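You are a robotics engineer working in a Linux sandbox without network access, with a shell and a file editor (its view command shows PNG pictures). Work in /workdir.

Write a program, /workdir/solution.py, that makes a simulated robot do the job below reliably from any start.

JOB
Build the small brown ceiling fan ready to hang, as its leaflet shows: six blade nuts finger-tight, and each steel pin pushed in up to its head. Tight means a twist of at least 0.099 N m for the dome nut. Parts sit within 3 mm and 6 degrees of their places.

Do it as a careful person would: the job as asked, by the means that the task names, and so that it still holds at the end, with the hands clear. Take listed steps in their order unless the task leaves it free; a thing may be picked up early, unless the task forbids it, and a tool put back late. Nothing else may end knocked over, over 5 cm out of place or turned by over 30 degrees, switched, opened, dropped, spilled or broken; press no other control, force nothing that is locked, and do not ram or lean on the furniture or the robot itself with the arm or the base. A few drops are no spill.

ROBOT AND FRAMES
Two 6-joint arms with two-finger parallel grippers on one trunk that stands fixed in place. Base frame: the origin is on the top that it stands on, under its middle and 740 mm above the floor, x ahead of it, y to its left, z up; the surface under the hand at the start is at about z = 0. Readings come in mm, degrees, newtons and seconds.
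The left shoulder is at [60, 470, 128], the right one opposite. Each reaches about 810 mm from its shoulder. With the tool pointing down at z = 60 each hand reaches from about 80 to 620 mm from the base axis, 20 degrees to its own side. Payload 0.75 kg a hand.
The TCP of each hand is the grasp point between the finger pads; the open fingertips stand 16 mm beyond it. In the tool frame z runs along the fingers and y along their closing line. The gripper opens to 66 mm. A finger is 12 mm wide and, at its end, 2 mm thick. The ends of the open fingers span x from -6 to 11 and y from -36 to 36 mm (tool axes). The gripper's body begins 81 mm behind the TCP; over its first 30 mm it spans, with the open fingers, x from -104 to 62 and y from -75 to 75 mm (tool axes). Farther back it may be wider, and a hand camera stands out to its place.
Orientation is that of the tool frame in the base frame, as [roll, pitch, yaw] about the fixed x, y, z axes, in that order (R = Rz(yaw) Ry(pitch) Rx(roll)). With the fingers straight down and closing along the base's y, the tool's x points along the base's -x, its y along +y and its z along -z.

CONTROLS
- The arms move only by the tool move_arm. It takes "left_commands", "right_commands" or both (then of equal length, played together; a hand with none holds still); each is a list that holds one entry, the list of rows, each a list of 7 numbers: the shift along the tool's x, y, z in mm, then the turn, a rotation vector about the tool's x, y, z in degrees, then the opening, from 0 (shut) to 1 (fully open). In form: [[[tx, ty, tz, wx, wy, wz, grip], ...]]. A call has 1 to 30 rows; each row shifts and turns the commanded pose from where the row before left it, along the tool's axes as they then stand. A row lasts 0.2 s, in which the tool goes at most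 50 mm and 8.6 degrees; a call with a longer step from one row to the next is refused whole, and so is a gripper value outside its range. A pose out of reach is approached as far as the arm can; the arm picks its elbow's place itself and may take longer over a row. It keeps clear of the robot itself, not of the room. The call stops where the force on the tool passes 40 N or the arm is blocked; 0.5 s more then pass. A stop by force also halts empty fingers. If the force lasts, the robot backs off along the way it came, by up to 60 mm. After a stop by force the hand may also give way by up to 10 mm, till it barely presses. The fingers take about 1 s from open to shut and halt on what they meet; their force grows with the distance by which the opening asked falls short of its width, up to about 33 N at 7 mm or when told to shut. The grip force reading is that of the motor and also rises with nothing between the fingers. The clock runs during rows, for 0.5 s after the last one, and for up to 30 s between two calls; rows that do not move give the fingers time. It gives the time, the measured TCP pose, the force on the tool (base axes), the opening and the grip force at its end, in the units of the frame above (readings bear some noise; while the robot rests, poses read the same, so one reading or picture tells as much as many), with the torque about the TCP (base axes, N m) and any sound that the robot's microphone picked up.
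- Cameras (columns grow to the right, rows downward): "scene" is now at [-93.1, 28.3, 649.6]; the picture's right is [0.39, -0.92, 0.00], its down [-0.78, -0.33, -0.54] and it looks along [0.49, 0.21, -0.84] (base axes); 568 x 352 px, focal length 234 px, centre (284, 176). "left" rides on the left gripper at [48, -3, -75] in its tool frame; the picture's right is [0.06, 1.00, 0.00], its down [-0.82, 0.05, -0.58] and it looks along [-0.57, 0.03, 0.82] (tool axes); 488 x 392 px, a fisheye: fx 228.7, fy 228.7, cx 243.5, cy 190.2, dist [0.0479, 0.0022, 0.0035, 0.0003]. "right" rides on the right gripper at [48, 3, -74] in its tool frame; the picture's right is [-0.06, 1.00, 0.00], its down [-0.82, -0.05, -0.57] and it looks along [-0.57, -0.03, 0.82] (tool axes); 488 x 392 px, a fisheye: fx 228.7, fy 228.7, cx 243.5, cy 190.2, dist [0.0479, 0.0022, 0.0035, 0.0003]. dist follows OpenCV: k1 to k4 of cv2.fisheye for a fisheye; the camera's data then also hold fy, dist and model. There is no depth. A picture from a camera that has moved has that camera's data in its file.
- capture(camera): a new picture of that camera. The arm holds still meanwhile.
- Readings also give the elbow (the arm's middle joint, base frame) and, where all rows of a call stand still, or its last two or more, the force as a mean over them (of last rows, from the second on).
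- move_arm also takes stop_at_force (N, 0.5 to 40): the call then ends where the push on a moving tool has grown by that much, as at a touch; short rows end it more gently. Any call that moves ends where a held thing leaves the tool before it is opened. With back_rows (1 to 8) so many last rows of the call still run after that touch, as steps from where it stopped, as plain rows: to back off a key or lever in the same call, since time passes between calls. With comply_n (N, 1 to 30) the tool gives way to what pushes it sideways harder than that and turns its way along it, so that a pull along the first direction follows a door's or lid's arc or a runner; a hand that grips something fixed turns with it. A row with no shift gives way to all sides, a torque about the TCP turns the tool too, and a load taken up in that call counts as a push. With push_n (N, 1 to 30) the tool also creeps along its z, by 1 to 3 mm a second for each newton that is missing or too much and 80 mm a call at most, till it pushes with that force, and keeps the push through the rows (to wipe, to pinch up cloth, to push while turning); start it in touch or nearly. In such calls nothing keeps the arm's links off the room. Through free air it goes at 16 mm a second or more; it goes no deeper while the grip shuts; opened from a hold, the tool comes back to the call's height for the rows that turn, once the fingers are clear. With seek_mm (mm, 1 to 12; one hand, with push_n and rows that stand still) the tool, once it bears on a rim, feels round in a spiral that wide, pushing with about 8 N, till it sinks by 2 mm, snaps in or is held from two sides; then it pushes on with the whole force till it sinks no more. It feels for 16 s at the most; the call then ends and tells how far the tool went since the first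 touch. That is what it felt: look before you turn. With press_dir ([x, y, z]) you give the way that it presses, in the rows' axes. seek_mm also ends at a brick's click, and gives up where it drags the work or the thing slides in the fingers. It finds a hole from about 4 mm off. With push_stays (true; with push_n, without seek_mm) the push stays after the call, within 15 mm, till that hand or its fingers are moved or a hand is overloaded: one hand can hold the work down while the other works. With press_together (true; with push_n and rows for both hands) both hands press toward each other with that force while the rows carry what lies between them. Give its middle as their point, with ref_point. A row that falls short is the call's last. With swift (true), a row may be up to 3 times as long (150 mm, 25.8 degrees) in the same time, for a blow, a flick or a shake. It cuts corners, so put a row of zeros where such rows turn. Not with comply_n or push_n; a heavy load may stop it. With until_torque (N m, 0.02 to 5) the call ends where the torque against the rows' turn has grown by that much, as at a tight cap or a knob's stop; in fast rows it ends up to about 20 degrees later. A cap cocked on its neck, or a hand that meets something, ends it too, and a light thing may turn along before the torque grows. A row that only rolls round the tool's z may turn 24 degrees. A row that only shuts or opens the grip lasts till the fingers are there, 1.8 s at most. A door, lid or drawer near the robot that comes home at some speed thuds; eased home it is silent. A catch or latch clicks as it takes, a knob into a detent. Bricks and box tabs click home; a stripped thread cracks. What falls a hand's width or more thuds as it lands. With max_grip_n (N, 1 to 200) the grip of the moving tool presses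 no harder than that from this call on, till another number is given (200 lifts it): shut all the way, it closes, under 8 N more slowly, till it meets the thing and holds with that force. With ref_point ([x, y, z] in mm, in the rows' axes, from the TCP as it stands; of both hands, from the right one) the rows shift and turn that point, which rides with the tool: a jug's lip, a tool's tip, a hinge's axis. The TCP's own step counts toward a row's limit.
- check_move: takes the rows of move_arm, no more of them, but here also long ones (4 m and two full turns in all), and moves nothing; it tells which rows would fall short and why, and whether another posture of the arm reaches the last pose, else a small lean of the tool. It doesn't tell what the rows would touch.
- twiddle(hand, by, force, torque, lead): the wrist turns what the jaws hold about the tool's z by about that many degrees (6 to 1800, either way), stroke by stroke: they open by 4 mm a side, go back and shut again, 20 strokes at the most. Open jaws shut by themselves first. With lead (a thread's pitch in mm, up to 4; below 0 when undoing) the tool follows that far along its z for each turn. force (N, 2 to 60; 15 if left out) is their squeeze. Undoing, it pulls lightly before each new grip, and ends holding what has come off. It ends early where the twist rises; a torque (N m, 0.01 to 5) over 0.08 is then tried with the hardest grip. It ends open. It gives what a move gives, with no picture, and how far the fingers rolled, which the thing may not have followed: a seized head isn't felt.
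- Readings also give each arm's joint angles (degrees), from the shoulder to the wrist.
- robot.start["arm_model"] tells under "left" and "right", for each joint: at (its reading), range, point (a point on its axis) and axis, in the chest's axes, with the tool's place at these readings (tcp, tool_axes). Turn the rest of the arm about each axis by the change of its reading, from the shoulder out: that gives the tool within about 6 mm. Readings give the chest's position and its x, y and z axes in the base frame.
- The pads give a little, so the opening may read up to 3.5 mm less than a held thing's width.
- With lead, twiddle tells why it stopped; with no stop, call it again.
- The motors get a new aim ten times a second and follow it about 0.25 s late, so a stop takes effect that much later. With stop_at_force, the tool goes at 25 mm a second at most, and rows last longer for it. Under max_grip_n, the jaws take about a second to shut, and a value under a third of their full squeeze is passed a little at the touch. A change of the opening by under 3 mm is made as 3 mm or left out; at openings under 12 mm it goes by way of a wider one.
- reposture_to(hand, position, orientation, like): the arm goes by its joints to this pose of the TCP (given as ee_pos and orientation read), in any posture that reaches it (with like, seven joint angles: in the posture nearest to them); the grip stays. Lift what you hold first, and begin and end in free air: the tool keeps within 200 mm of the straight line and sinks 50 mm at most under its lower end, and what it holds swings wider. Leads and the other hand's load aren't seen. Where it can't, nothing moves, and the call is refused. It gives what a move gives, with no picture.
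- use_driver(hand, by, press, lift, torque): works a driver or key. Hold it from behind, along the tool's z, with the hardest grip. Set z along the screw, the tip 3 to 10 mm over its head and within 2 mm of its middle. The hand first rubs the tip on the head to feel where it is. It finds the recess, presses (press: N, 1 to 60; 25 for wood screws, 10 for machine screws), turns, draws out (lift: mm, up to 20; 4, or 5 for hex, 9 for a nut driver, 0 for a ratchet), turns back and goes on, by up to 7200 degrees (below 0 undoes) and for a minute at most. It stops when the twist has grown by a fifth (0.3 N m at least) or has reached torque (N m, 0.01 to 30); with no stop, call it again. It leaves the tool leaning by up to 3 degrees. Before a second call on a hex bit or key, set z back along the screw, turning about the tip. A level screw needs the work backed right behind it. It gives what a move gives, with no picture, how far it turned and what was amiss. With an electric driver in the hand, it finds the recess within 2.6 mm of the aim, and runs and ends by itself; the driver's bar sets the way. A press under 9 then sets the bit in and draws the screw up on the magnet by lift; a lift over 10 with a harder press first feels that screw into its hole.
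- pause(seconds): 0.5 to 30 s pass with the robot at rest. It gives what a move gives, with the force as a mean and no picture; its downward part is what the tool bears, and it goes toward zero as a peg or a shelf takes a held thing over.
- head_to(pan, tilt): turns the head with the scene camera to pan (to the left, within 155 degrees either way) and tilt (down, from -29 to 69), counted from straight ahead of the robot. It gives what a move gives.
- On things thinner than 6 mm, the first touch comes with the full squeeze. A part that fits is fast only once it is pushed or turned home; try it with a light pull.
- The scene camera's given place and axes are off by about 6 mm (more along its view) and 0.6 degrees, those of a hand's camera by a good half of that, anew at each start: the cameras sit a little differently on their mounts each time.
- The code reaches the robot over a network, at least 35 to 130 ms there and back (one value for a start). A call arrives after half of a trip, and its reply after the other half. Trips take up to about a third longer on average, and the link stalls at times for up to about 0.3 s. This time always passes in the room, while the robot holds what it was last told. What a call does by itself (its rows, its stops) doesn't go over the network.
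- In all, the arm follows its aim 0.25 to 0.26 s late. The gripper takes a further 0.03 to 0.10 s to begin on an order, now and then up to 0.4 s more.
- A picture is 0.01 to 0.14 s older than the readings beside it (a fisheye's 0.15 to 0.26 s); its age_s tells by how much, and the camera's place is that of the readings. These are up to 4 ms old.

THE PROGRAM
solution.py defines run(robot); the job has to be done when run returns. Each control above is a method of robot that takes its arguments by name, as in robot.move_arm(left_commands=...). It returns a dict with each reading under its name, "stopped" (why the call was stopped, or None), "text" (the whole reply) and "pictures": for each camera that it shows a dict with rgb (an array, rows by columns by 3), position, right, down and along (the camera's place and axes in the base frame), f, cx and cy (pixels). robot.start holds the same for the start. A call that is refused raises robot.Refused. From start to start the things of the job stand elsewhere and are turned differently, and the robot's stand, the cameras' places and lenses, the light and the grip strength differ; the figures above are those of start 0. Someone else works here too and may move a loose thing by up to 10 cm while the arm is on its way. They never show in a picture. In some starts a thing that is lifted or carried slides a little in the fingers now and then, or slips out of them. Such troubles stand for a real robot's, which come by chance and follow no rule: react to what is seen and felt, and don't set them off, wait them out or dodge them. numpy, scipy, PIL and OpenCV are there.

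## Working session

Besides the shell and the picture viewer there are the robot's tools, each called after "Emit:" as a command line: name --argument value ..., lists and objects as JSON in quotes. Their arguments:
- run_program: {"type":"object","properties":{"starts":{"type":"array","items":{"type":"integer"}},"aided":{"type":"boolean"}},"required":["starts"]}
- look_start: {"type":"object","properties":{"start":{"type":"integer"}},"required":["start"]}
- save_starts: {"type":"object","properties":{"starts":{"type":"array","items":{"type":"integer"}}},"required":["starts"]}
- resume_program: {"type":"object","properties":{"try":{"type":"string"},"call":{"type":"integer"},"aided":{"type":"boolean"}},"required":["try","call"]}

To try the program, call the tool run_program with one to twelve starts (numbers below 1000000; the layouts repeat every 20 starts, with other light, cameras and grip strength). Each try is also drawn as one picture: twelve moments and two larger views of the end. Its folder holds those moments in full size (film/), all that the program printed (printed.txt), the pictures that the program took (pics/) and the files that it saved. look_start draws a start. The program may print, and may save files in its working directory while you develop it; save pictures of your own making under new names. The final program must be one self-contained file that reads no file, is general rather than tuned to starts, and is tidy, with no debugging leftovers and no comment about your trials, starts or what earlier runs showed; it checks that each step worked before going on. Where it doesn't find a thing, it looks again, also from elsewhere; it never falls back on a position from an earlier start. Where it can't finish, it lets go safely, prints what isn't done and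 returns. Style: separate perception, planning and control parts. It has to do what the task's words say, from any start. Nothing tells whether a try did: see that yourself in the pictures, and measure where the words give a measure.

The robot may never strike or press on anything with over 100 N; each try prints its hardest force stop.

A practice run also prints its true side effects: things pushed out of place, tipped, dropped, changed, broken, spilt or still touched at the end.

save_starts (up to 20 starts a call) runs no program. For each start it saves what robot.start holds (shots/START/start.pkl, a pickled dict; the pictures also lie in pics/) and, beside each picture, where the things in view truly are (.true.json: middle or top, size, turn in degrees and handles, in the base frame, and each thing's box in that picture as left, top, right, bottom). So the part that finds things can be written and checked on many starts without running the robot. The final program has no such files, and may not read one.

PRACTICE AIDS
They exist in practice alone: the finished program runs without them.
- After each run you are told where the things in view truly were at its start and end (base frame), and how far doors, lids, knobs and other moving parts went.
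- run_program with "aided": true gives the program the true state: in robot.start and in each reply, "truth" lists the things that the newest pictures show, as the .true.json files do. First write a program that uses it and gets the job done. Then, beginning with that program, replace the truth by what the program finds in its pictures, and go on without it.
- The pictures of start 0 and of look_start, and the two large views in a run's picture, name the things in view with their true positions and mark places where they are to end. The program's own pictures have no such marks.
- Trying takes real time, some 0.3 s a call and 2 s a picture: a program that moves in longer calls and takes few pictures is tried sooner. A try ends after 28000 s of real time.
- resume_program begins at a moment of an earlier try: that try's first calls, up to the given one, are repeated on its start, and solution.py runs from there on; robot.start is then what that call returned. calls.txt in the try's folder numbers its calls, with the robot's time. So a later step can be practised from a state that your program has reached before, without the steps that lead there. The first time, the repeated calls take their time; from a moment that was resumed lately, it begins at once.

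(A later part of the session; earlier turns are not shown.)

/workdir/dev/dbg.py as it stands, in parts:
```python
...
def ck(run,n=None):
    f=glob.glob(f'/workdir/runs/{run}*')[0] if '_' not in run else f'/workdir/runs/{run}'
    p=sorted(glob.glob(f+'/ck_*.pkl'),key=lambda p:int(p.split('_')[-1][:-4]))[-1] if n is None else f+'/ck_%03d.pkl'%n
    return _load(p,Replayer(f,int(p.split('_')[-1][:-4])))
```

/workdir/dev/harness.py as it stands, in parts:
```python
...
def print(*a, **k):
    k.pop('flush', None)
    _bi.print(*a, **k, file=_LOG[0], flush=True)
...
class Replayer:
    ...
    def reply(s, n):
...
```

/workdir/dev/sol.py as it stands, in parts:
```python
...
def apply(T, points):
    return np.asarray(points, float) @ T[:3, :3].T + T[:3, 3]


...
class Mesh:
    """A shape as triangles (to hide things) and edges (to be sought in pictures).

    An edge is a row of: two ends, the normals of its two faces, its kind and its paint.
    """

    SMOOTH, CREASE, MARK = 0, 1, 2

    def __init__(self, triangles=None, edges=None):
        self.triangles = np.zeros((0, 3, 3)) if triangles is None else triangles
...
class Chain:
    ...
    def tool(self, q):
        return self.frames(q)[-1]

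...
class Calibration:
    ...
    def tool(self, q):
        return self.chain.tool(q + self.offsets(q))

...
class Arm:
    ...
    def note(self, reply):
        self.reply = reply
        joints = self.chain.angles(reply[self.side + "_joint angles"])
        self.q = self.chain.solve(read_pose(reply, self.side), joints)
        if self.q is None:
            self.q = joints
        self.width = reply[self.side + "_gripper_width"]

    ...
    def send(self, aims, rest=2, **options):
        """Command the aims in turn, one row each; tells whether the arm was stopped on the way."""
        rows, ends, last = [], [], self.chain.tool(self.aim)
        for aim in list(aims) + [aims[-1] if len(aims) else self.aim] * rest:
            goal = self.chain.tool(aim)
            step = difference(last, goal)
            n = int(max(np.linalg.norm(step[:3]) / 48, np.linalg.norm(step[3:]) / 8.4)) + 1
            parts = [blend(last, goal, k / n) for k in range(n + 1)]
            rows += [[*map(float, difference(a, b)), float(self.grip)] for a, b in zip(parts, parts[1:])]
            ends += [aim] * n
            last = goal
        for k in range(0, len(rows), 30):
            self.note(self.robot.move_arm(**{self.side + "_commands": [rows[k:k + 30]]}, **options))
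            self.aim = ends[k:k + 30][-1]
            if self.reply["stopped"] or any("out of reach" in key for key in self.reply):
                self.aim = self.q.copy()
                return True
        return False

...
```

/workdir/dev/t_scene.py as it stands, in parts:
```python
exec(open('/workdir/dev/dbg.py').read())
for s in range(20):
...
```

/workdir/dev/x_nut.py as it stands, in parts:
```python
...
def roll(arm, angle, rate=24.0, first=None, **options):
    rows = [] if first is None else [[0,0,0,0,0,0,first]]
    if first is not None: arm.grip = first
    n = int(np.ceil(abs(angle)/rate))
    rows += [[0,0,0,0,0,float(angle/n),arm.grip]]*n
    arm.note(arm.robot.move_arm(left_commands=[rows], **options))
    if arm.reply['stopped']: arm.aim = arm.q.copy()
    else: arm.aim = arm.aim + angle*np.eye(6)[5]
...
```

View /workdir/view/a.png

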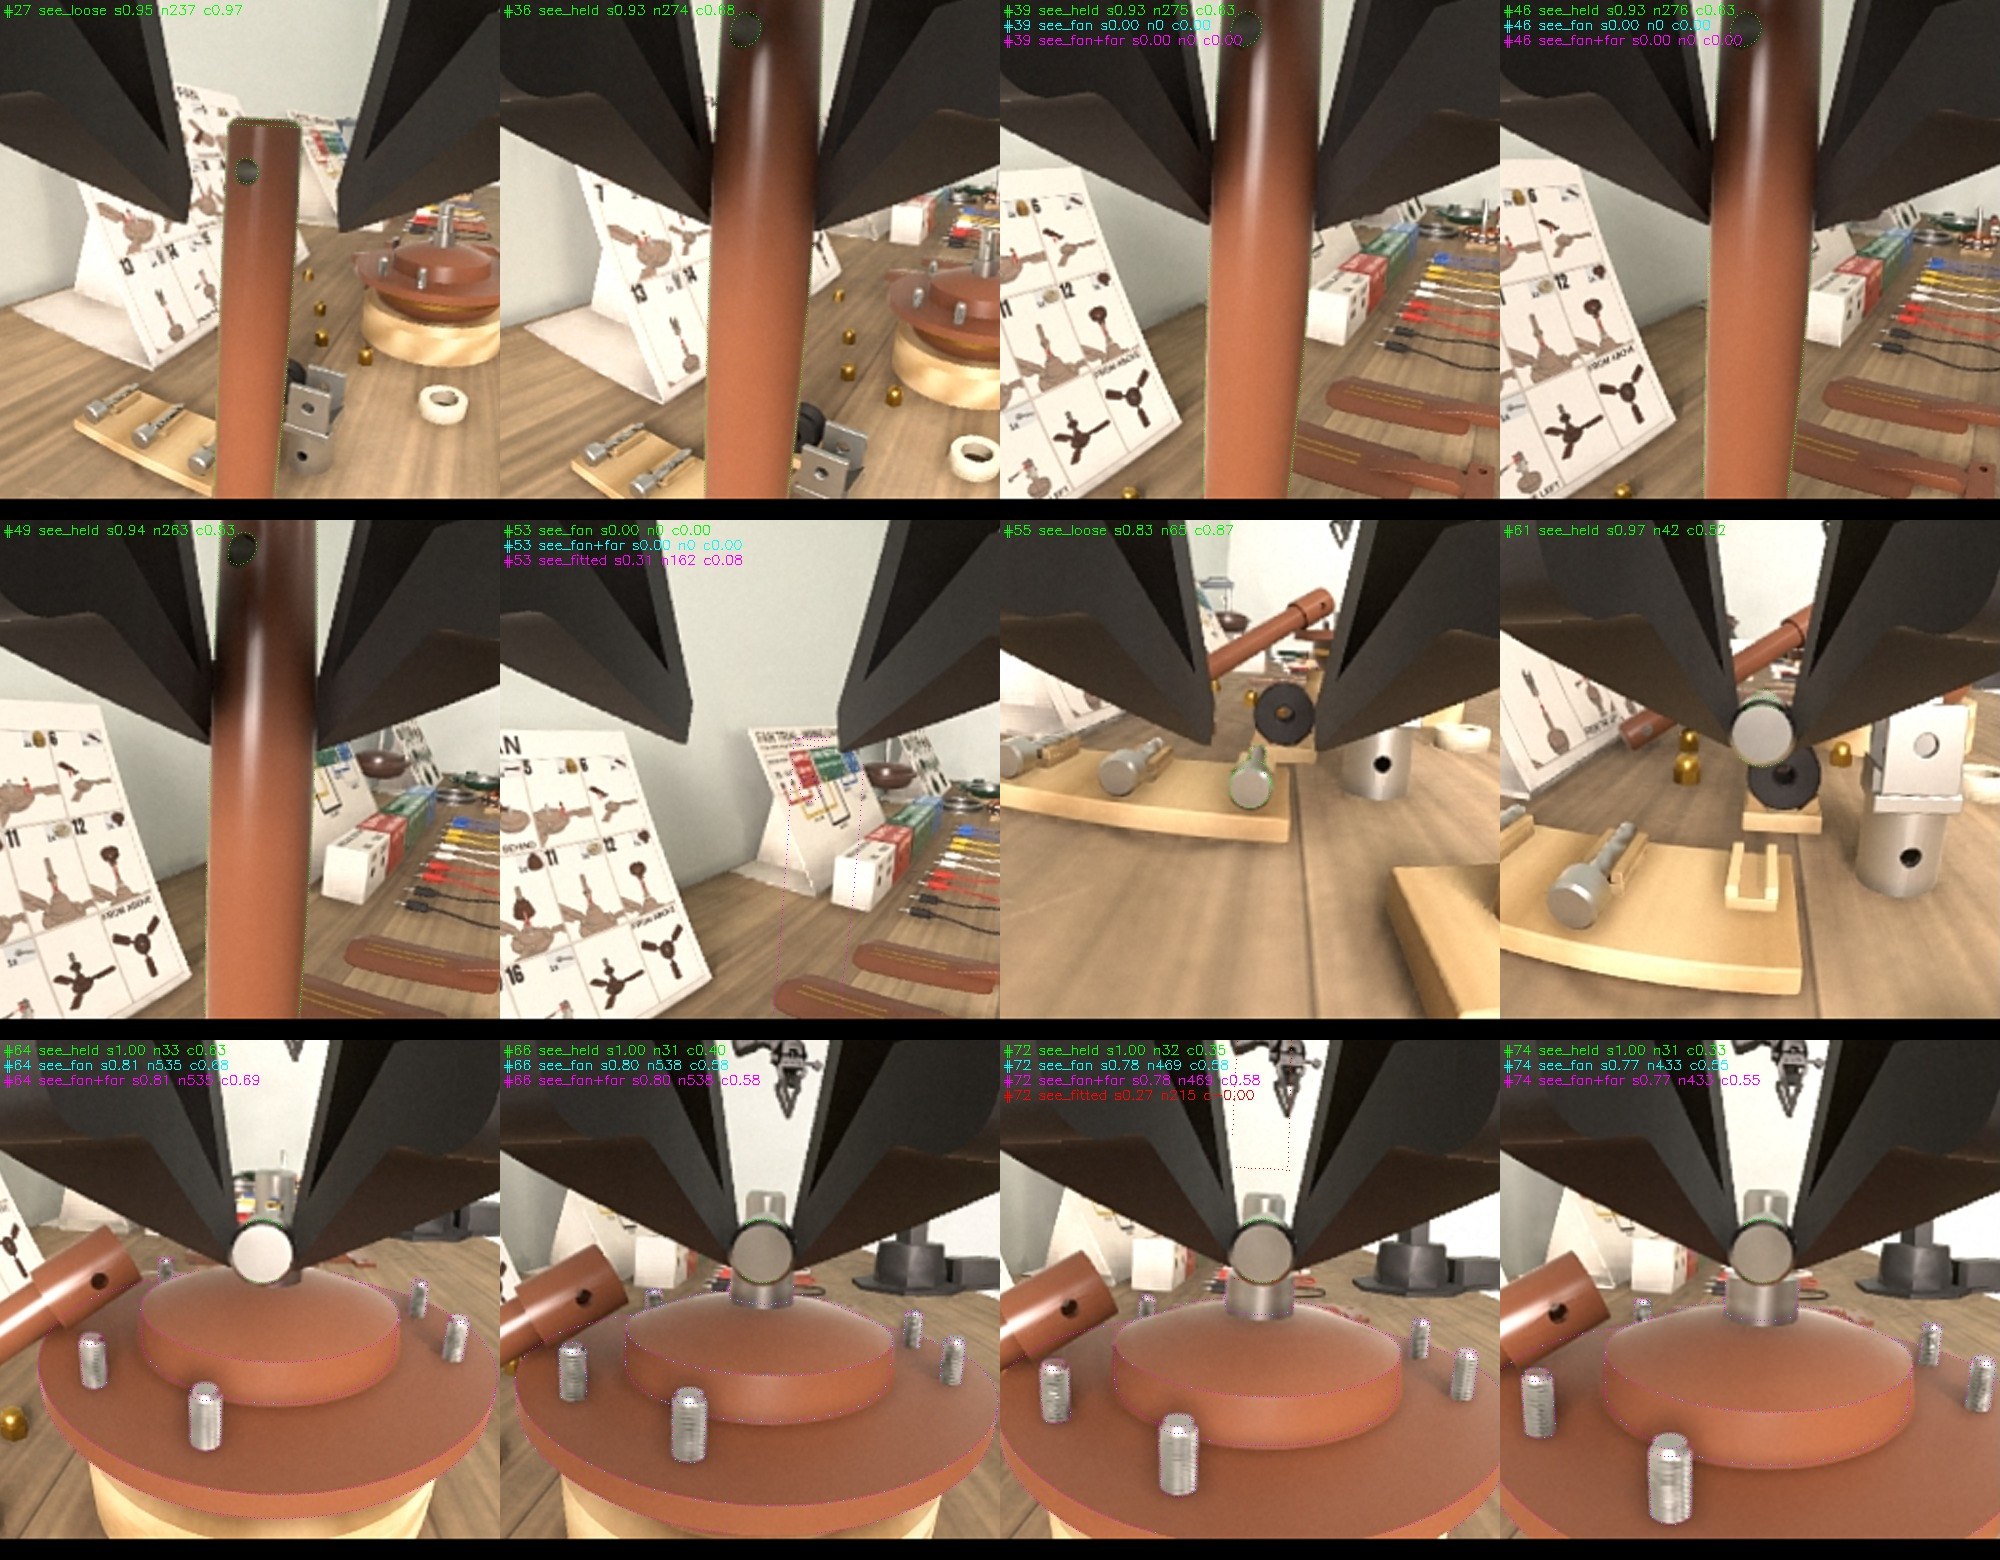

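```bash
cd /workdir && cat > /tmp/a.py <<'E'
exec(open('/workdir/dev/dbg.py').read())
job=ck('020',36); arm=job.left; R=job.robot
for n in list(range(28,33))+list(range(40,46)):
    name,k,r=R.log[n]
    if name!='move_arm': continue
    arm.note(r); rows=np.array(k['left_commands'][0])
    print(n,len(rows),arm.q,apply(arm.tool@arm.hold.T,(0,0,0)),r['left_wrist_force'])
ims=[]
for n,c in ((55,(250,160)),(61,(420,60)),(61,(110,90))):
    p=R.reply(n)['pictures']['left']['rgb'][::-1,::-1,::-1]
    ims.append(p)
a=cv2.resize(ims[0][225:345,100:400],None,fx=6,fy=6,interpolation=cv2.INTER_CUBIC); b=cv2.resize(ims[1][215:385,100:400],None,fx=6,fy=6,interpolation=cv2.INTER_CUBIC)
cv2.imwrite('/workdir/view/a.png',np.vstack([a,b]))
E
python /tmp/a.py
```

```text
28 9 [ 34.37  -4.34 123.44 -55.36  78.8  119.51] [387.08 491.59  17.68] [4.0, 4.6, -1.4]
29 5 [ 34.35  -3.81 123.48 -55.11  78.63 119.58] [385.74 492.18  14.03] [-1.1, 0.1, 1.2]
30 5 [ 34.43  -3.76 123.51 -55.14  78.78 119.68] [385.31 491.88  13.92] [1.3, 0.6, 0.7]
31 5 [ 34.44  -3.7  123.56 -55.27  78.71 119.69] [385.59 491.58  13.63] [-0.2, 0.6, 2.2]
32 5 [ 34.49  -4.13 123.72 -55.39  78.4  119.94] [387.12 492.87  14.96] [0.9, 0.2, 1.8]
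40 2 [-41.31 -17.56 110.9  -25.74  37.33  36.92] [342.55 151.22 146.22] [3.0, -2.9, 0.3]
41 4 [-41.55 -17.73 111.89 -26.55  36.35  37.91] [341.22 149.63 142.75] [3.3, -2.8, 0.2]
42 5 [-41.42 -17.64 111.89 -27.08  36.86  38.53] [339.37 150.1  141.41] [-2.0, 0.3, -1.4]
43 5 [-41.44 -17.53 111.92 -28.22  36.45  39.65] [339.8  146.54 142.48] [-0.1, 0.2, -1.1]
44 5 [-41.28 -17.48 111.89 -27.63  36.3   37.7 ] [339.43 146.95 142.03] [0.8, -0.1, -2.2]
45 5 [-40.95 -17.52 111.87 -28.83  37.28  39.21] [336.46 147.8  141.42] [-1.4, 0.4, -2.6]
```

View /workdir/view/a.png

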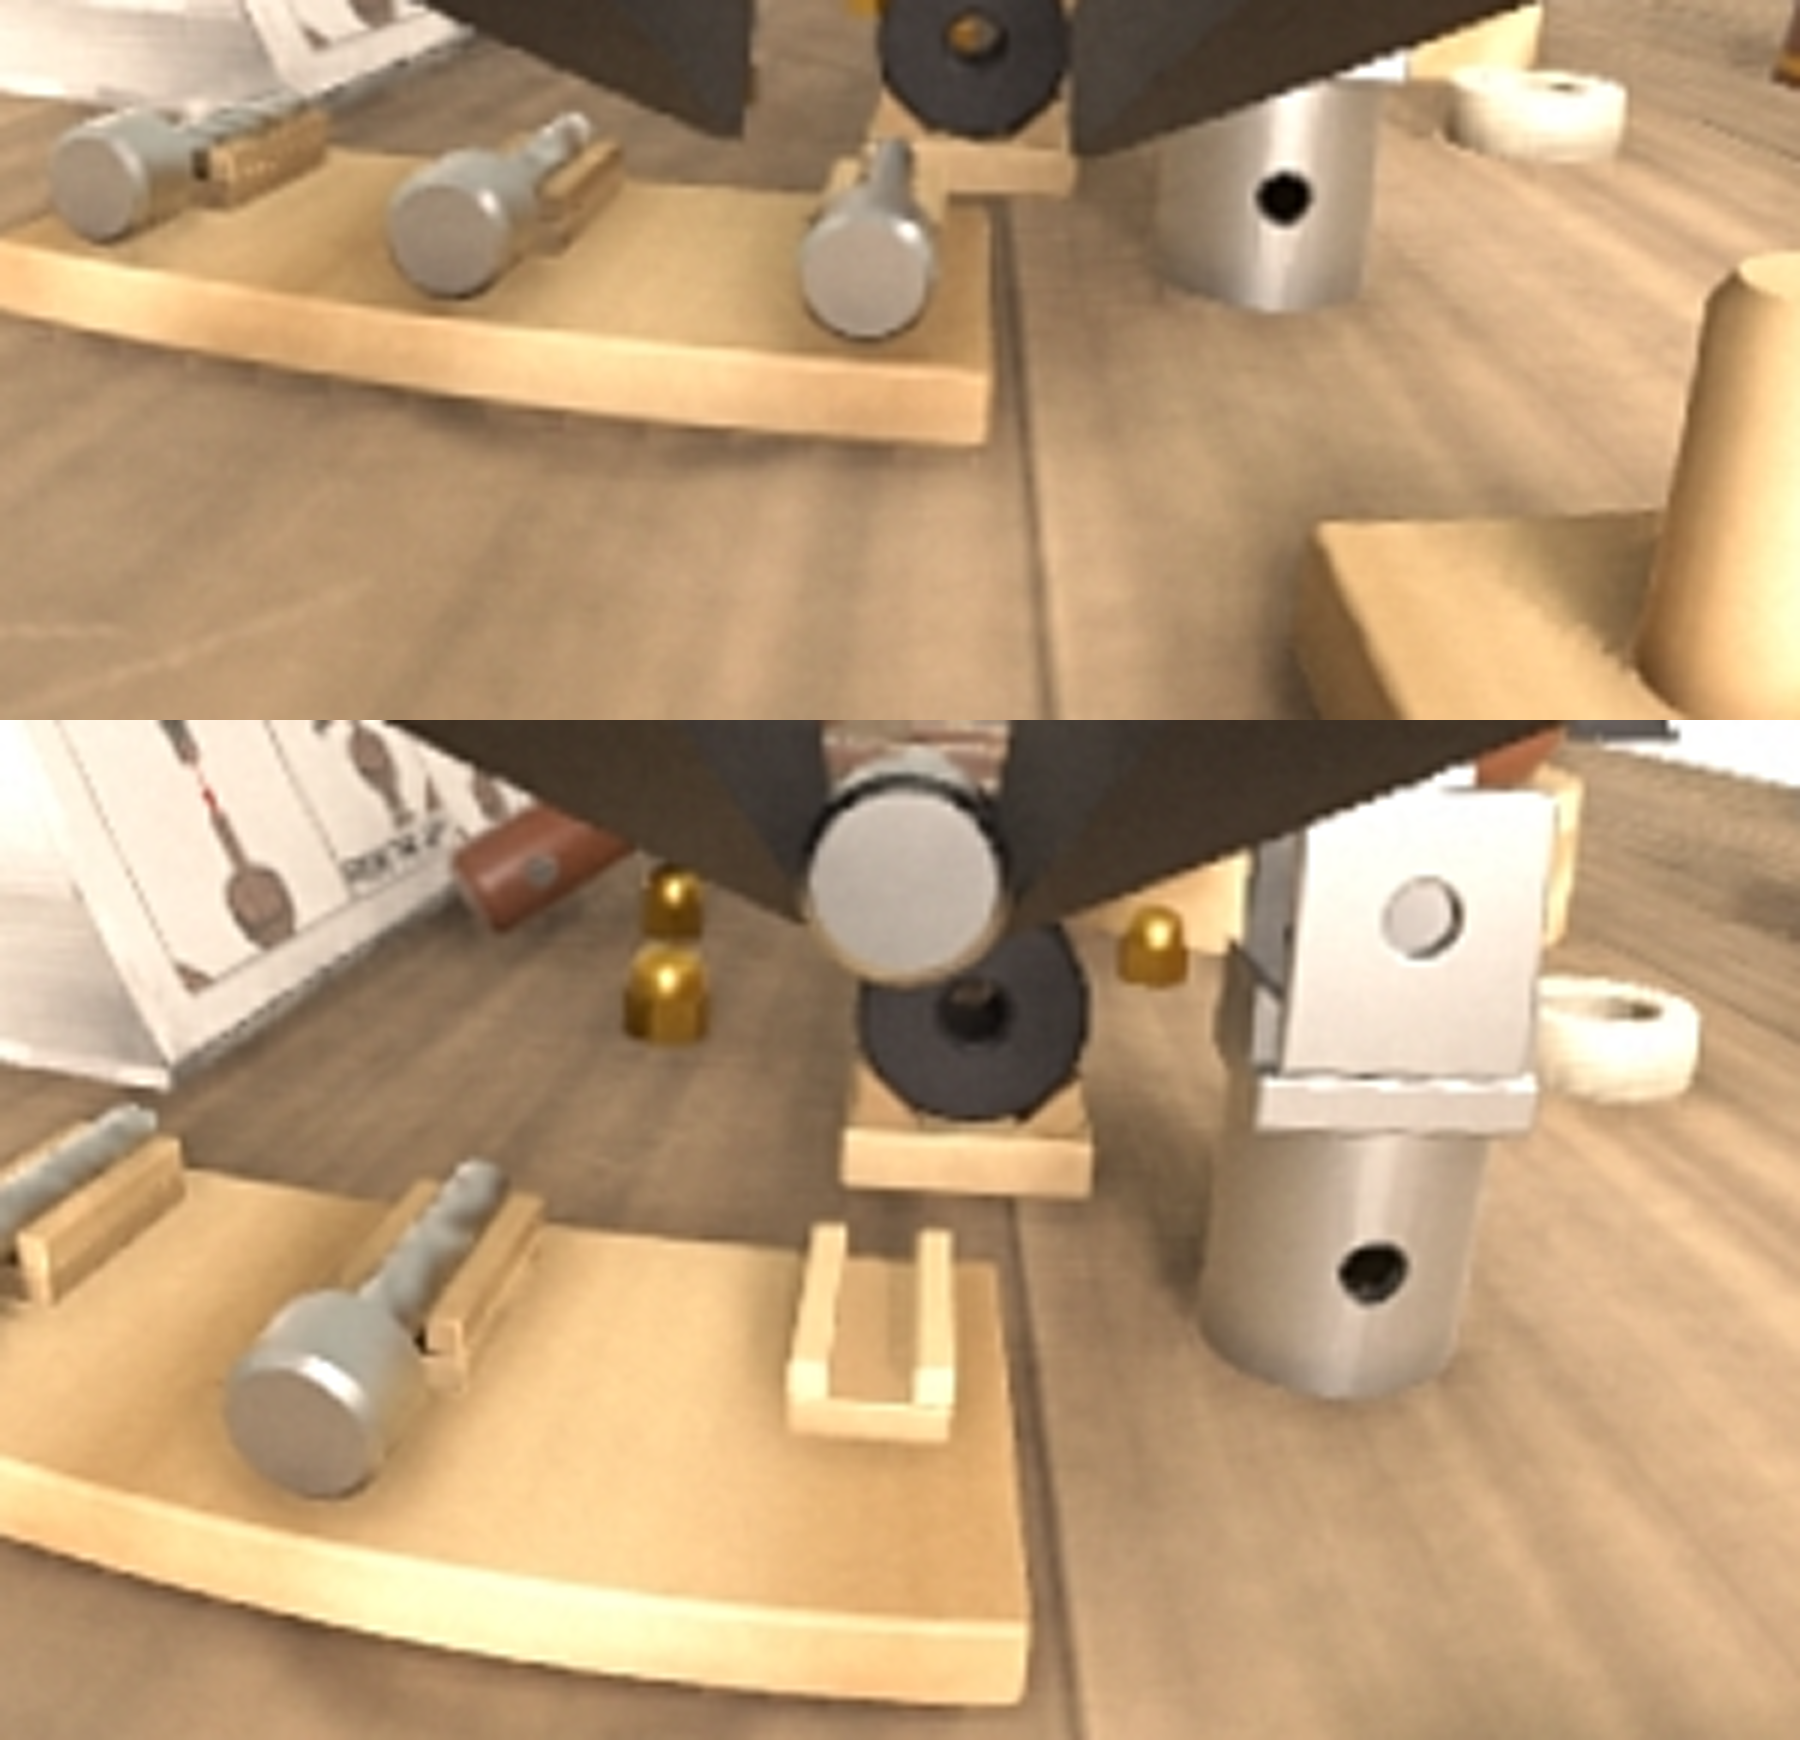

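```bash
cd /workdir; ls; wc -l src/* dev/* tools/*; cat src/a_geometry.py src/b_parts.py
```

```text
dev
pics
runs
shots
solution.py
src
start0
tools
view
      232 src/a_geometry.py
      167 src/b_parts.py
      337 src/c_vision.py
      188 src/d_chain.py
      179 src/e_scene.py
      161 src/f_planning.py
      114 src/g_grasps.py
      177 src/h_control.py
      106 src/i_survey.py
      125 src/j_handling.py
    11864 dev/V0.pkl
     9972 dev/V2.pkl
    27617 dev/V3.pkl
    18408 dev/V8.pkl
    11861 dev/W0.pkl
    27619 dev/W3.pkl
    12971 dev/W8.pkl
       26 dev/ba.py
       41 dev/ba1.py
       41 dev/ba1b.py
       45 dev/ba2.py
        6 dev/colors.py
       10 dev/d2.py
       26 dev/dbg.py
      104 dev/dims.py
       38 dev/fing.py
      131 dev/harness.py
       33 dev/kfit.py
       26 dev/kin.py
       41 dev/lib0.py
     1786 dev/sol.py
       18 dev/t_cal.py
       11 dev/t_fing.py
        5 dev/t_scene.py
    46332 dev/tracks0.pkl
    56039 dev/tracks2.pkl
    61813 dev/tracks3.pkl
    45490 dev/tracks8.pkl
       32 dev/x1.py
       22 dev/x_nut.py
        6 dev/x_survey.py
        3 tools/build.sh
       11 tools/crop.py
       13 tools/dbg.sh
       13 tools/mont.py
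       13 tools/rect.py
        4 tools/zoom.py
   334277 total
import itertools

import cv2
import numpy as np
from scipy.spatial import ConvexHull
from scipy.spatial.distance import cdist
from scipy.spatial.transform import Rotation

# ======================================================================================
# Geometry: poses are 4 x 4 matrices, lengths are in mm and angles in degrees
# ======================================================================================

EX, EY, EZ = np.eye(3)


def unit(v):
    v = np.asarray(v, float)
    return v / np.maximum(np.linalg.norm(v, axis=-1, keepdims=True), 1e-12)


def rot(vector):
    return Rotation.from_rotvec(np.array(vector, float), degrees=True).as_matrix()


def rotvec(R):
    return Rotation.from_matrix(R).as_rotvec(degrees=True)


def pose(p=(0, 0, 0), R=None):
    T = np.eye(4)
    T[:3, 3] = p
    if R is not None:
        T[:3, :3] = R
    return T


def shift(x=0.0, y=0.0, z=0.0):
    return pose((x, y, z))


def turn(x=0.0, y=0.0, z=0.0):
    return pose(R=rot((x, y, z)))


def inv(T):
    return pose(-T[:3, :3].T @ T[:3, 3], T[:3, :3].T)


def apply(T, points):
    return np.asarray(points, float) @ T[:3, :3].T + T[:3, 3]


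def moved(T, vector):
    """T shifted along the outer frame's axes."""
    return pose(vector) @ T


def nudged(T, step):
    """T shifted and turned along its own axes by a six-vector."""
    return T @ pose(step[:3], rot(step[3:]))


def difference(A, B):
    """The six-vector that nudges A to B."""
    D = inv(A) @ B
    return np.r_[D[:3, 3], rotvec(D[:3, :3])]


def distance(A, B):
    return float(np.linalg.norm(A[:3, 3] - B[:3, 3]))


def angle_between(a, b):
    return float(np.degrees(np.arccos(np.clip(unit(a) @ unit(b), -1, 1))))


def heading(v):
    return float(np.degrees(np.arctan2(v[1], v[0])))


def wrap(angle, period=360.0):
    return (angle + period / 2) % period - period / 2


def swing(a, b):
    """The smallest rotation that takes direction a to direction b."""
    return rot(unit(np.cross(a, b)) * angle_between(a, b))


def blend(A, B, s):
    R = A[:3, :3] @ rot(s * rotvec(A[:3, :3].T @ B[:3, :3]))
    return pose((1 - s) * A[:3, 3] + s * B[:3, 3], R)


def carried(T):
    """The matrix that rewrites a six-vector from the axes of T into the outer ones."""
    R = T[:3, :3]
    return np.block([[R, np.radians(np.cross(T[:3, 3], R.T).T)], [0 * R, R]])


def spread(sigmas, frame=None, thing=None):
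    """Covariance of the pose of a thing that may shift and turn along the axes of a frame."""
    A = np.eye(6) if frame is None else carried(inv(thing) @ frame)
    return A @ np.diag(np.square(sigmas)) @ A.T


def tilt_of(T):
    return angle_between(T[:3, 2], EZ)


def ramp(x, low, high):
    return np.clip((x - low) / (high - low), 0, 1)


def pointing(yaw=0.0, lean=0.0):
    """Tool attitude: fingers down, then leaning forward along the heading yaw."""
    return rot(yaw * EZ) @ rot(-lean * EY) @ np.diag([-1.0, 1.0, -1.0])


class Mesh:
    """A shape as triangles (to hide things) and edges (to be sought in pictures).

    An edge is a row of: two ends, the normals of its two faces, its kind and its paint.
    """

    SMOOTH, CREASE, MARK = 0, 1, 2

    def __init__(self, triangles=None, edges=None):
        self.triangles = np.zeros((0, 3, 3)) if triangles is None else triangles
        self.edges = np.zeros((0, 14)) if edges is None else edges

    def __add__(self, other):
        return Mesh(np.vstack([self.triangles, other.triangles]), np.vstack([self.edges, other.edges]))

    def at(self, T):
        e = self.edges
        R = T[:3, :3]
        edges = np.c_[apply(T, e[:, :3]), apply(T, e[:, 3:6]), e[:, 6:9] @ R.T, e[:, 9:12] @ R.T, e[:, 12:]]
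        return Mesh(apply(T, self.triangles), edges)

    def plain(self):
        """The same shape, only hiding things."""
        return Mesh(self.triangles)

    def keep(self, test):
        """The same shape with only those edges whose middles pass the test."""
        return Mesh(self.triangles, self.edges[test((self.edges[:, :3] + self.edges[:, 3:6]) / 2)])

    @staticmethod
    def solid(points, faces, paint):
        triangles = points[faces]
        normals = unit(np.cross(triangles[:, 1] - triangles[:, 0], triangles[:, 2] - triangles[:, 0]))
        sides = {}
        for k, face in enumerate(faces):
            for i in range(3):
                sides.setdefault(tuple(sorted((face[i], face[i - 1]))), []).append(k)
        index = np.array([[*ends, *pair] for ends, pair in sides.items() if len(pair) == 2])
        a, b, m, n = points[index[:, 0]], points[index[:, 1]], normals[index[:, 2]], normals[index[:, 3]]
        bend = (m * n).sum(1)
        edges = np.c_[a, b, m, n, bend < 0.8, np.full(len(a), paint)]
        return Mesh(triangles, edges[(bend < 0.9999) & (np.linalg.norm(a - b, axis=1) > 0.05)])


def lathe(profile, paint, sides=32):
    """A turned shape; its (radius, height) profile runs outward, up and inward again."""
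    r, z = np.array(profile, float).T
    a = np.arange(sides) * 2 * np.pi / sides
    r = np.maximum(r, 0.01)[:, None] * (1 + (np.pi / sides) ** 2 / 3 * (sides > 8))
    points = np.stack([r * np.cos(a), r * np.sin(a), z[:, None] + 0 * a], -1).reshape(-1, 3)
    faces = []
    for i in range(len(z) - 1):
        upper = 0 if i == len(z) - 2 and tuple(profile[0]) == tuple(profile[-1]) else i + 1
        for j in range(sides):
            k = (j + 1) % sides
            faces += [(i * sides + j, i * sides + k, upper * sides + k),
                      (i * sides + j, upper * sides + k, upper * sides + j)]
    return Mesh.solid(points, np.array(faces), paint)


def hull(points, paint):
    points = np.array(points, float)
    found = ConvexHull(points)
    faces = found.simplices.copy()
    t = points[faces]
    inward = (np.cross(t[:, 1] - t[:, 0], t[:, 2] - t[:, 0]) * found.equations[:, :3]).sum(1) < 0
    faces[inward] = faces[inward, ::-1]
    return Mesh.solid(points, faces, paint)


def box(xs, ys, zs, paint):
    return hull([(x, y, z) for x in xs for y in ys for z in zs], paint)


def mark(points, normals, paint):
    """The border of a hole or a stripe on a surface; it runs anticlockwise round its paint."""
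    a = np.array(points, float)
    n = np.broadcast_to(np.array(normals, float), a.shape)
    b = np.roll(a, -1, 0)
    return Mesh(edges=np.c_[a, b, n, unit(np.cross(b - a, n)), np.tile([Mesh.MARK, paint], (len(a), 1))])


def hole(radius, paint, barrel=None):
    """A round hole facing +z: in a plane, or across a barrel of that radius whose axis is y."""
    a = np.arange(20) * np.pi / 10
    x, y = radius * np.cos(a), radius * np.sin(a)
    if barrel is None:
        return mark(np.c_[x, y, 0 * a], EZ, paint)
    z = np.sqrt(barrel ** 2 - x ** 2)
    return mark(np.c_[x, y, z], np.c_[x, 0 * a, z] / barrel, paint)


def thinned(points, spacing):
    """One of the points from each cell of a grid."""
    return points[np.unique(np.round(points / spacing), axis=0, return_index=True)[1]]


class Lump:
    """A convex body: the planes of its faces, and points strewn over them."""

    def __init__(self, points, spacing=7.0):
        found = ConvexHull(points)
        bounds = np.vstack([np.c_[np.eye(3), -points.max(0)], np.c_[-np.eye(3), points.min(0)]])
        self.planes = np.unique(np.vstack([found.equations, bounds]).round(4), axis=0)
        self.corners = points[found.vertices]
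        self.middle = (points.min(0) + points.max(0)) / 2
        self.radius = np.linalg.norm(points - self.middle, axis=1).max()
        strewn = []
        for corners in points[found.simplices]:
            n = int(np.linalg.norm(corners - np.roll(corners, 1, 0), axis=1).max() / spacing * 1.5) + 1
            i, j = np.triu_indices(n + 1)
            strewn.append(np.c_[i, j - i, n - j] @ corners / n)
        self.skin = np.vstack([self.corners, thinned(np.vstack(strewn), spacing)])


# ======================================================================================
# The parts of the kit and the shape of the hand
# ======================================================================================

BROWN, STEEL, BRASS, BLACK, CREAM, SHADE = range(6)

DECK, STUD_TOP, STUD_RADIUS, STUD_SIDE = 72.0, 88.5, 68.48, 22.25
COLLAR, SPINDLE_TOP = 110.0, 138.0
PLATE, ROD_LENGTH, PIN_LENGTH = 6.4, 190.0, 38.0
ROD_HOLES, SHACKLE_HOLES = (15.0, 177.0), (15.0, 50.0)
SPINDLE_BORES, ROD_BORES = [(COLLAR + ROD_HOLES[0], 7.5)], list(zip(ROD_HOLES, (14, 10)))
FINGERTIP, FULL_OPENING = 16.0, 66.0


def drum(*levels, sides=16):
    """Corners of a convex turned lump, from (radius, height) pairs."""
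    a = np.arange(sides) * 2 * np.pi / sides
    return np.vstack([np.c_[r * np.cos(a), r * np.sin(a), z + 0 * a] for r, z in levels])


def brick(xs, ys, zs):
    return np.array([(x, y, z) for x in xs for y in ys for z in zs], float)


def mirrored(points):
    return np.array([(x, side * y, z) for x, y, z in points for side in (-1, 1)], float)


def cross_hole(height, barrel, paint=SHADE):
    return sum((hole(3.2, paint, barrel).at(shift(z=height) @ turn(x=a)) for a in (90, -90)), Mesh())


class Kind:
    """A kind of part: its looks, the convex lumps that it fills and its symmetry about z."""

    def __init__(self, name, paint, mesh, lumps, core, period=0):
        self.name, self.paint, self.mesh, self.period = name, paint, mesh, period
        self.lumps = [Lump(points) for points in lumps]
        self.core = np.array(core, float)
        self.skin = np.vstack([lump.skin for lump in self.lumps])
        self.middle = (self.skin.min(0) + self.skin.max(0)) / 2
        self.radius = np.linalg.norm(self.skin - self.middle, axis=1).max()


def stud_pairs():
    """Seats of the blades in the motor's frame."""
    return [turn(z=a) @ shift(STUD_RADIUS, 0, DECK) for a in (180, 300, 60)]


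def make_motor():
    mesh = lathe([(0, 30), (66, 30), (70, 58), (88, 64), (88, DECK), (50, DECK), (50, 86), (30, 95), (12, 98),
                  (12, COLLAR), (0, COLLAR)], BROWN, 48).keep(lambda p: p[:, 2] > 62)
    mesh += lathe([(0, COLLAR), (7.5, COLLAR), (7.5, SPINDLE_TOP - 1.7), (5.8, SPINDLE_TOP), (0, SPINDLE_TOP)],
                  STEEL, 24) + cross_hole(COLLAR + ROD_HOLES[0], 7.5)
    lumps = [drum((74.3, 0), (74.3, 62), sides=32), drum((88.5, 60), (88.5, DECK), sides=32),
             drum((50, DECK), (50, 86), (30, 95), (12, 98)), drum((12, 98), (12, COLLAR)),
             drum((7.5, COLLAR), (7.5, SPINDLE_TOP))]
    height = STUD_TOP - DECK
    stud = lathe([(0, 0), (3.75, 0), (3.75, height - 1), (2.75, height), (0, height)], STEEL, 12)
    for seat in stud_pairs():
        for y in (-STUD_SIDE, STUD_SIDE):
            mesh += stud.at(seat @ shift(y=y))
            lumps.append(apply(seat @ shift(y=y), drum((3.75, 0), (3.75, height), sides=8)))
    return Kind("motor", BROWN, mesh, lumps, drum((80, DECK), (55, 74), (25, 90), sides=9), 120)


def make_blade():
    plate = brick((-11.8, 14), (-33, 33), (0, PLATE))
    neck = mirrored([(12, 10.5, 0), (12, 10.5, 5), (25.5, 10.5, 16.5), (59, 10.5, 16.5), (104, 10.5, 6.6),
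                     (104, 10.5, 0)])
    rim = [(60, 30), (70, 36), (209, 40), (225, 34), (232, 12)]
    vane = mirrored([(x, y, z) for x, y in rim for z in (0, 1)] + [(62, 10, 5.5), (228, 10, 5.5)])
    mesh = hull(plate, BROWN) + hull(neck, BROWN) + hull(vane, BROWN)
    for side in (-1, 1):
        mesh += hole(4.1, SHADE).at(shift(0, side * STUD_SIDE, PLATE))
        mesh += mark([(x, 6 * side + y, 5.5) for x, y in ((125, -1.35), (212, -1.35), (212, 1.35), (125, 1.35))],
                     EZ, BRASS)
    core = mirrored([(0, 12, 4), (0, 29, 4), (25, 4, 9), (45, 4, 9)] + [(x, 26, 2) for x in range(75, 226, 30)])
    return Kind("blade", BROWN, mesh, [plate, neck, vane], core, 360)


def make_nut():
    dome = [(6.25 * np.cos(a), 8.75 + 6.25 * np.sin(a)) for a in np.linspace(0, np.pi / 2, 7)]
    mesh = lathe([(0, 0), (7.5, 0), (7.5, 8.7), (0, 8.7)], BRASS, 6) + lathe([(0, 8.7)] + dome, BRASS, 16)
    return Kind("nut", BRASS, mesh, [drum((7.5, 0), (7.5, 8.7), (3.5, 15), sides=8)],
                drum((3, 5), (2, 10), sides=3), 60)


def make_rod():
    mesh = lathe([(0, 0), (14, 0), (14, 36), (10, 36), (10, ROD_LENGTH - 1.5), (8.5, ROD_LENGTH), (0, ROD_LENGTH)],
                 BROWN) + cross_hole(ROD_HOLES[0], 14) + cross_hole(ROD_HOLES[1], 10, STEEL)
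    return Kind("rod", BROWN, mesh, [drum((14, 0), (14, 36)), drum((10, 36), (10, ROD_LENGTH))],
                [(0, 0, z) for z in range(10, 190, 17)], 180)


def make_pin():
    """The pin's origin is under its head, and z runs to its point."""
    mesh = lathe([(0, -9.5), (6.25, -9.5), (6.25, 0), (3, 0), (3, 34.7), (0.8, PIN_LENGTH), (0, PIN_LENGTH)],
                 STEEL, 16)
    lumps = [drum((6.25, -9.5), (6.25, 0), sides=8), drum((3, 0), (3, PIN_LENGTH), sides=6)]
    return Kind("pin", STEEL, mesh, lumps, [(0, 0, z) for z in (-7, -5, -3, 5, 13, 21, 29)])


def make_bell():
    mesh = lathe([(42, 0), (45, 0), (33, 43), (17, 52), (17, 66), (11, 66), (11, 49), (31, 41), (42, 0)], BROWN)
    return Kind("bell canopy", BROWN, mesh, [drum((45, 0), (33, 43), (17, 52)), drum((17, 52), (17, 66))],
                drum((36, 14), (29, 40), (15, 58), sides=6))


def make_ring():
    mesh = lathe([(11, 0), (18, 0), (18, 12), (11, 12), (11, 0)], CREAM).plain()
    face = mark(drum((18.05, 0), sides=32), EZ, CREAM) + mark(drum((11.03, 0), sides=32)[::-1], EZ, CREAM)
    mesh += face.at(shift(z=12)) + face.at(turn(x=180))
    return Kind("trim ring", CREAM, mesh, [drum((18, 0), (18, 12))], drum((14.5, 10), sides=8))


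def make_cup():
    mesh = lathe([(11, 0), (17, 0), (17, 12), (44, 38.6), (44, 54), (41, 54), (41, 39), (14.6, 13.6), (11, 13.6),
                  (11, 0)], BROWN)
    return Kind("cup canopy", BROWN, mesh, [drum((17, 0), (17, 12)), drum((17, 12), (44, 38.6), (44, 54))],
                drum((38, 48), (24, 26), sides=8))


def make_shackle():
    mesh = lathe([(0, 0), (14, 0), (14, 29.5), (0, 29.5)], STEEL) + cross_hole(SHACKLE_HOLES[0], 14)
    for side in (-1, 1):
        mesh += box((-12, 12), (10.5 * side, 14 * side), (29, 61), STEEL)
        mesh += hull(mirrored([(side * x, 14, z) for x, z in ((0, 29), (14, 29), (14, 42), (0, 31))]), STEEL)
        for y in (-14, 10.5):
            mesh += hole(3.2, SHADE).at(shift(0, side * y, SHACKLE_HOLES[1]) @ turn(x=90 * side))
    lumps = [drum((14, 0), (14, 29)), brick((-14, 14), (-14, 14), (29, 42)), brick((-12, 12), (-14, 14), (42, 61))]
    return Kind("shackle", STEEL, mesh, lumps, drum((7, 34), (9, 46), (11, 58), sides=4), 180)


def make_reel():
    half = [(4.3, 9.5), (13, 9.5), (15, 8.2), (15, 6), (11, 2.2)]
    profile = [(r, -z) for r, z in half] + half[::-1] + [(4.3, -9.5)]
    return Kind("reel", BLACK, lathe(profile, BLACK, 24), [drum((15, -9.5), (15, 9.5))],
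                drum((8, -4), (8, 4), sides=4))


MOTOR, BLADE, NUT, ROD, PIN = make_motor(), make_blade(), make_nut(), make_rod(), make_pin()
BELL, RING, CUP, SHACKLE, REEL = make_bell(), make_ring(), make_cup(), make_shackle(), make_reel()

KIT = {BLADE: 3, ROD: 1, BELL: 1, CUP: 1, RING: 1, REEL: 1, SHACKLE: 1, PIN: 3, NUT: 6}

# The ways in which each part may rest: its pose over the table, the turn that repeats it, and its holder if any
RESTS = {kind: [(np.eye(4), kind.period, None)] for kind in (MOTOR, BLADE, BELL, CUP, RING, SHACKLE, NUT)}
RESTS[ROD] = [(shift(z=10), 180, Lump(brick((-23, 23), (-23, 23), (0, 10))))]
RESTS[PIN] = [(shift(z=14.3) @ turn(x=90), 360, Lump(brick((-22, 22), (-40, 11), (0, 8))))]
RESTS[REEL] = [(shift(z=23) @ turn(x=90), 180, Lump(brick((-19, 19), (-16, 16), (0, 13)))),
               (shift(z=9.5), 0, None)]

# A finger's sections along the tool's z: z, x from and to, y from and to (beyond half the opening)
FINGER = np.array([(16, -1, 9.8, 0, 2), (0, -6.6, 12.5, 1.4, 9), (-38, -20, 20, 5, 27), (-53, -26, 29, 6.5, 35),
                   (-62, -24, 26, 2, 40), (-79, -20, 20, 0, 42)], float)
FINGER_EDGES = np.array([(9.6, -0.15, 15.8), (-0.8, -0.15, 16), (-26, 6.7, -54.9), (18.3, 6.1, -38.2),
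                         (21, 28.9, -45.2)])
HAND_BODY = [brick((-18, 18), (-76, 76), (-103, -79)), brick((18, 62), (-23, 23), (-100, -78)),
             brick((-106, -18), (-23, 23), (-138, -98)), drum((38, -103), (38, -200), sides=10)]


def finger_corners(width, side):
    return np.array([(x, side * (y + width / 2), z) for z, x0, x1, y0, y1 in FINGER
                     for x, y in ((x0, y0), (x1, y0), (x1, y1), (x0, y1))]).reshape(-1, 4, 3)
```

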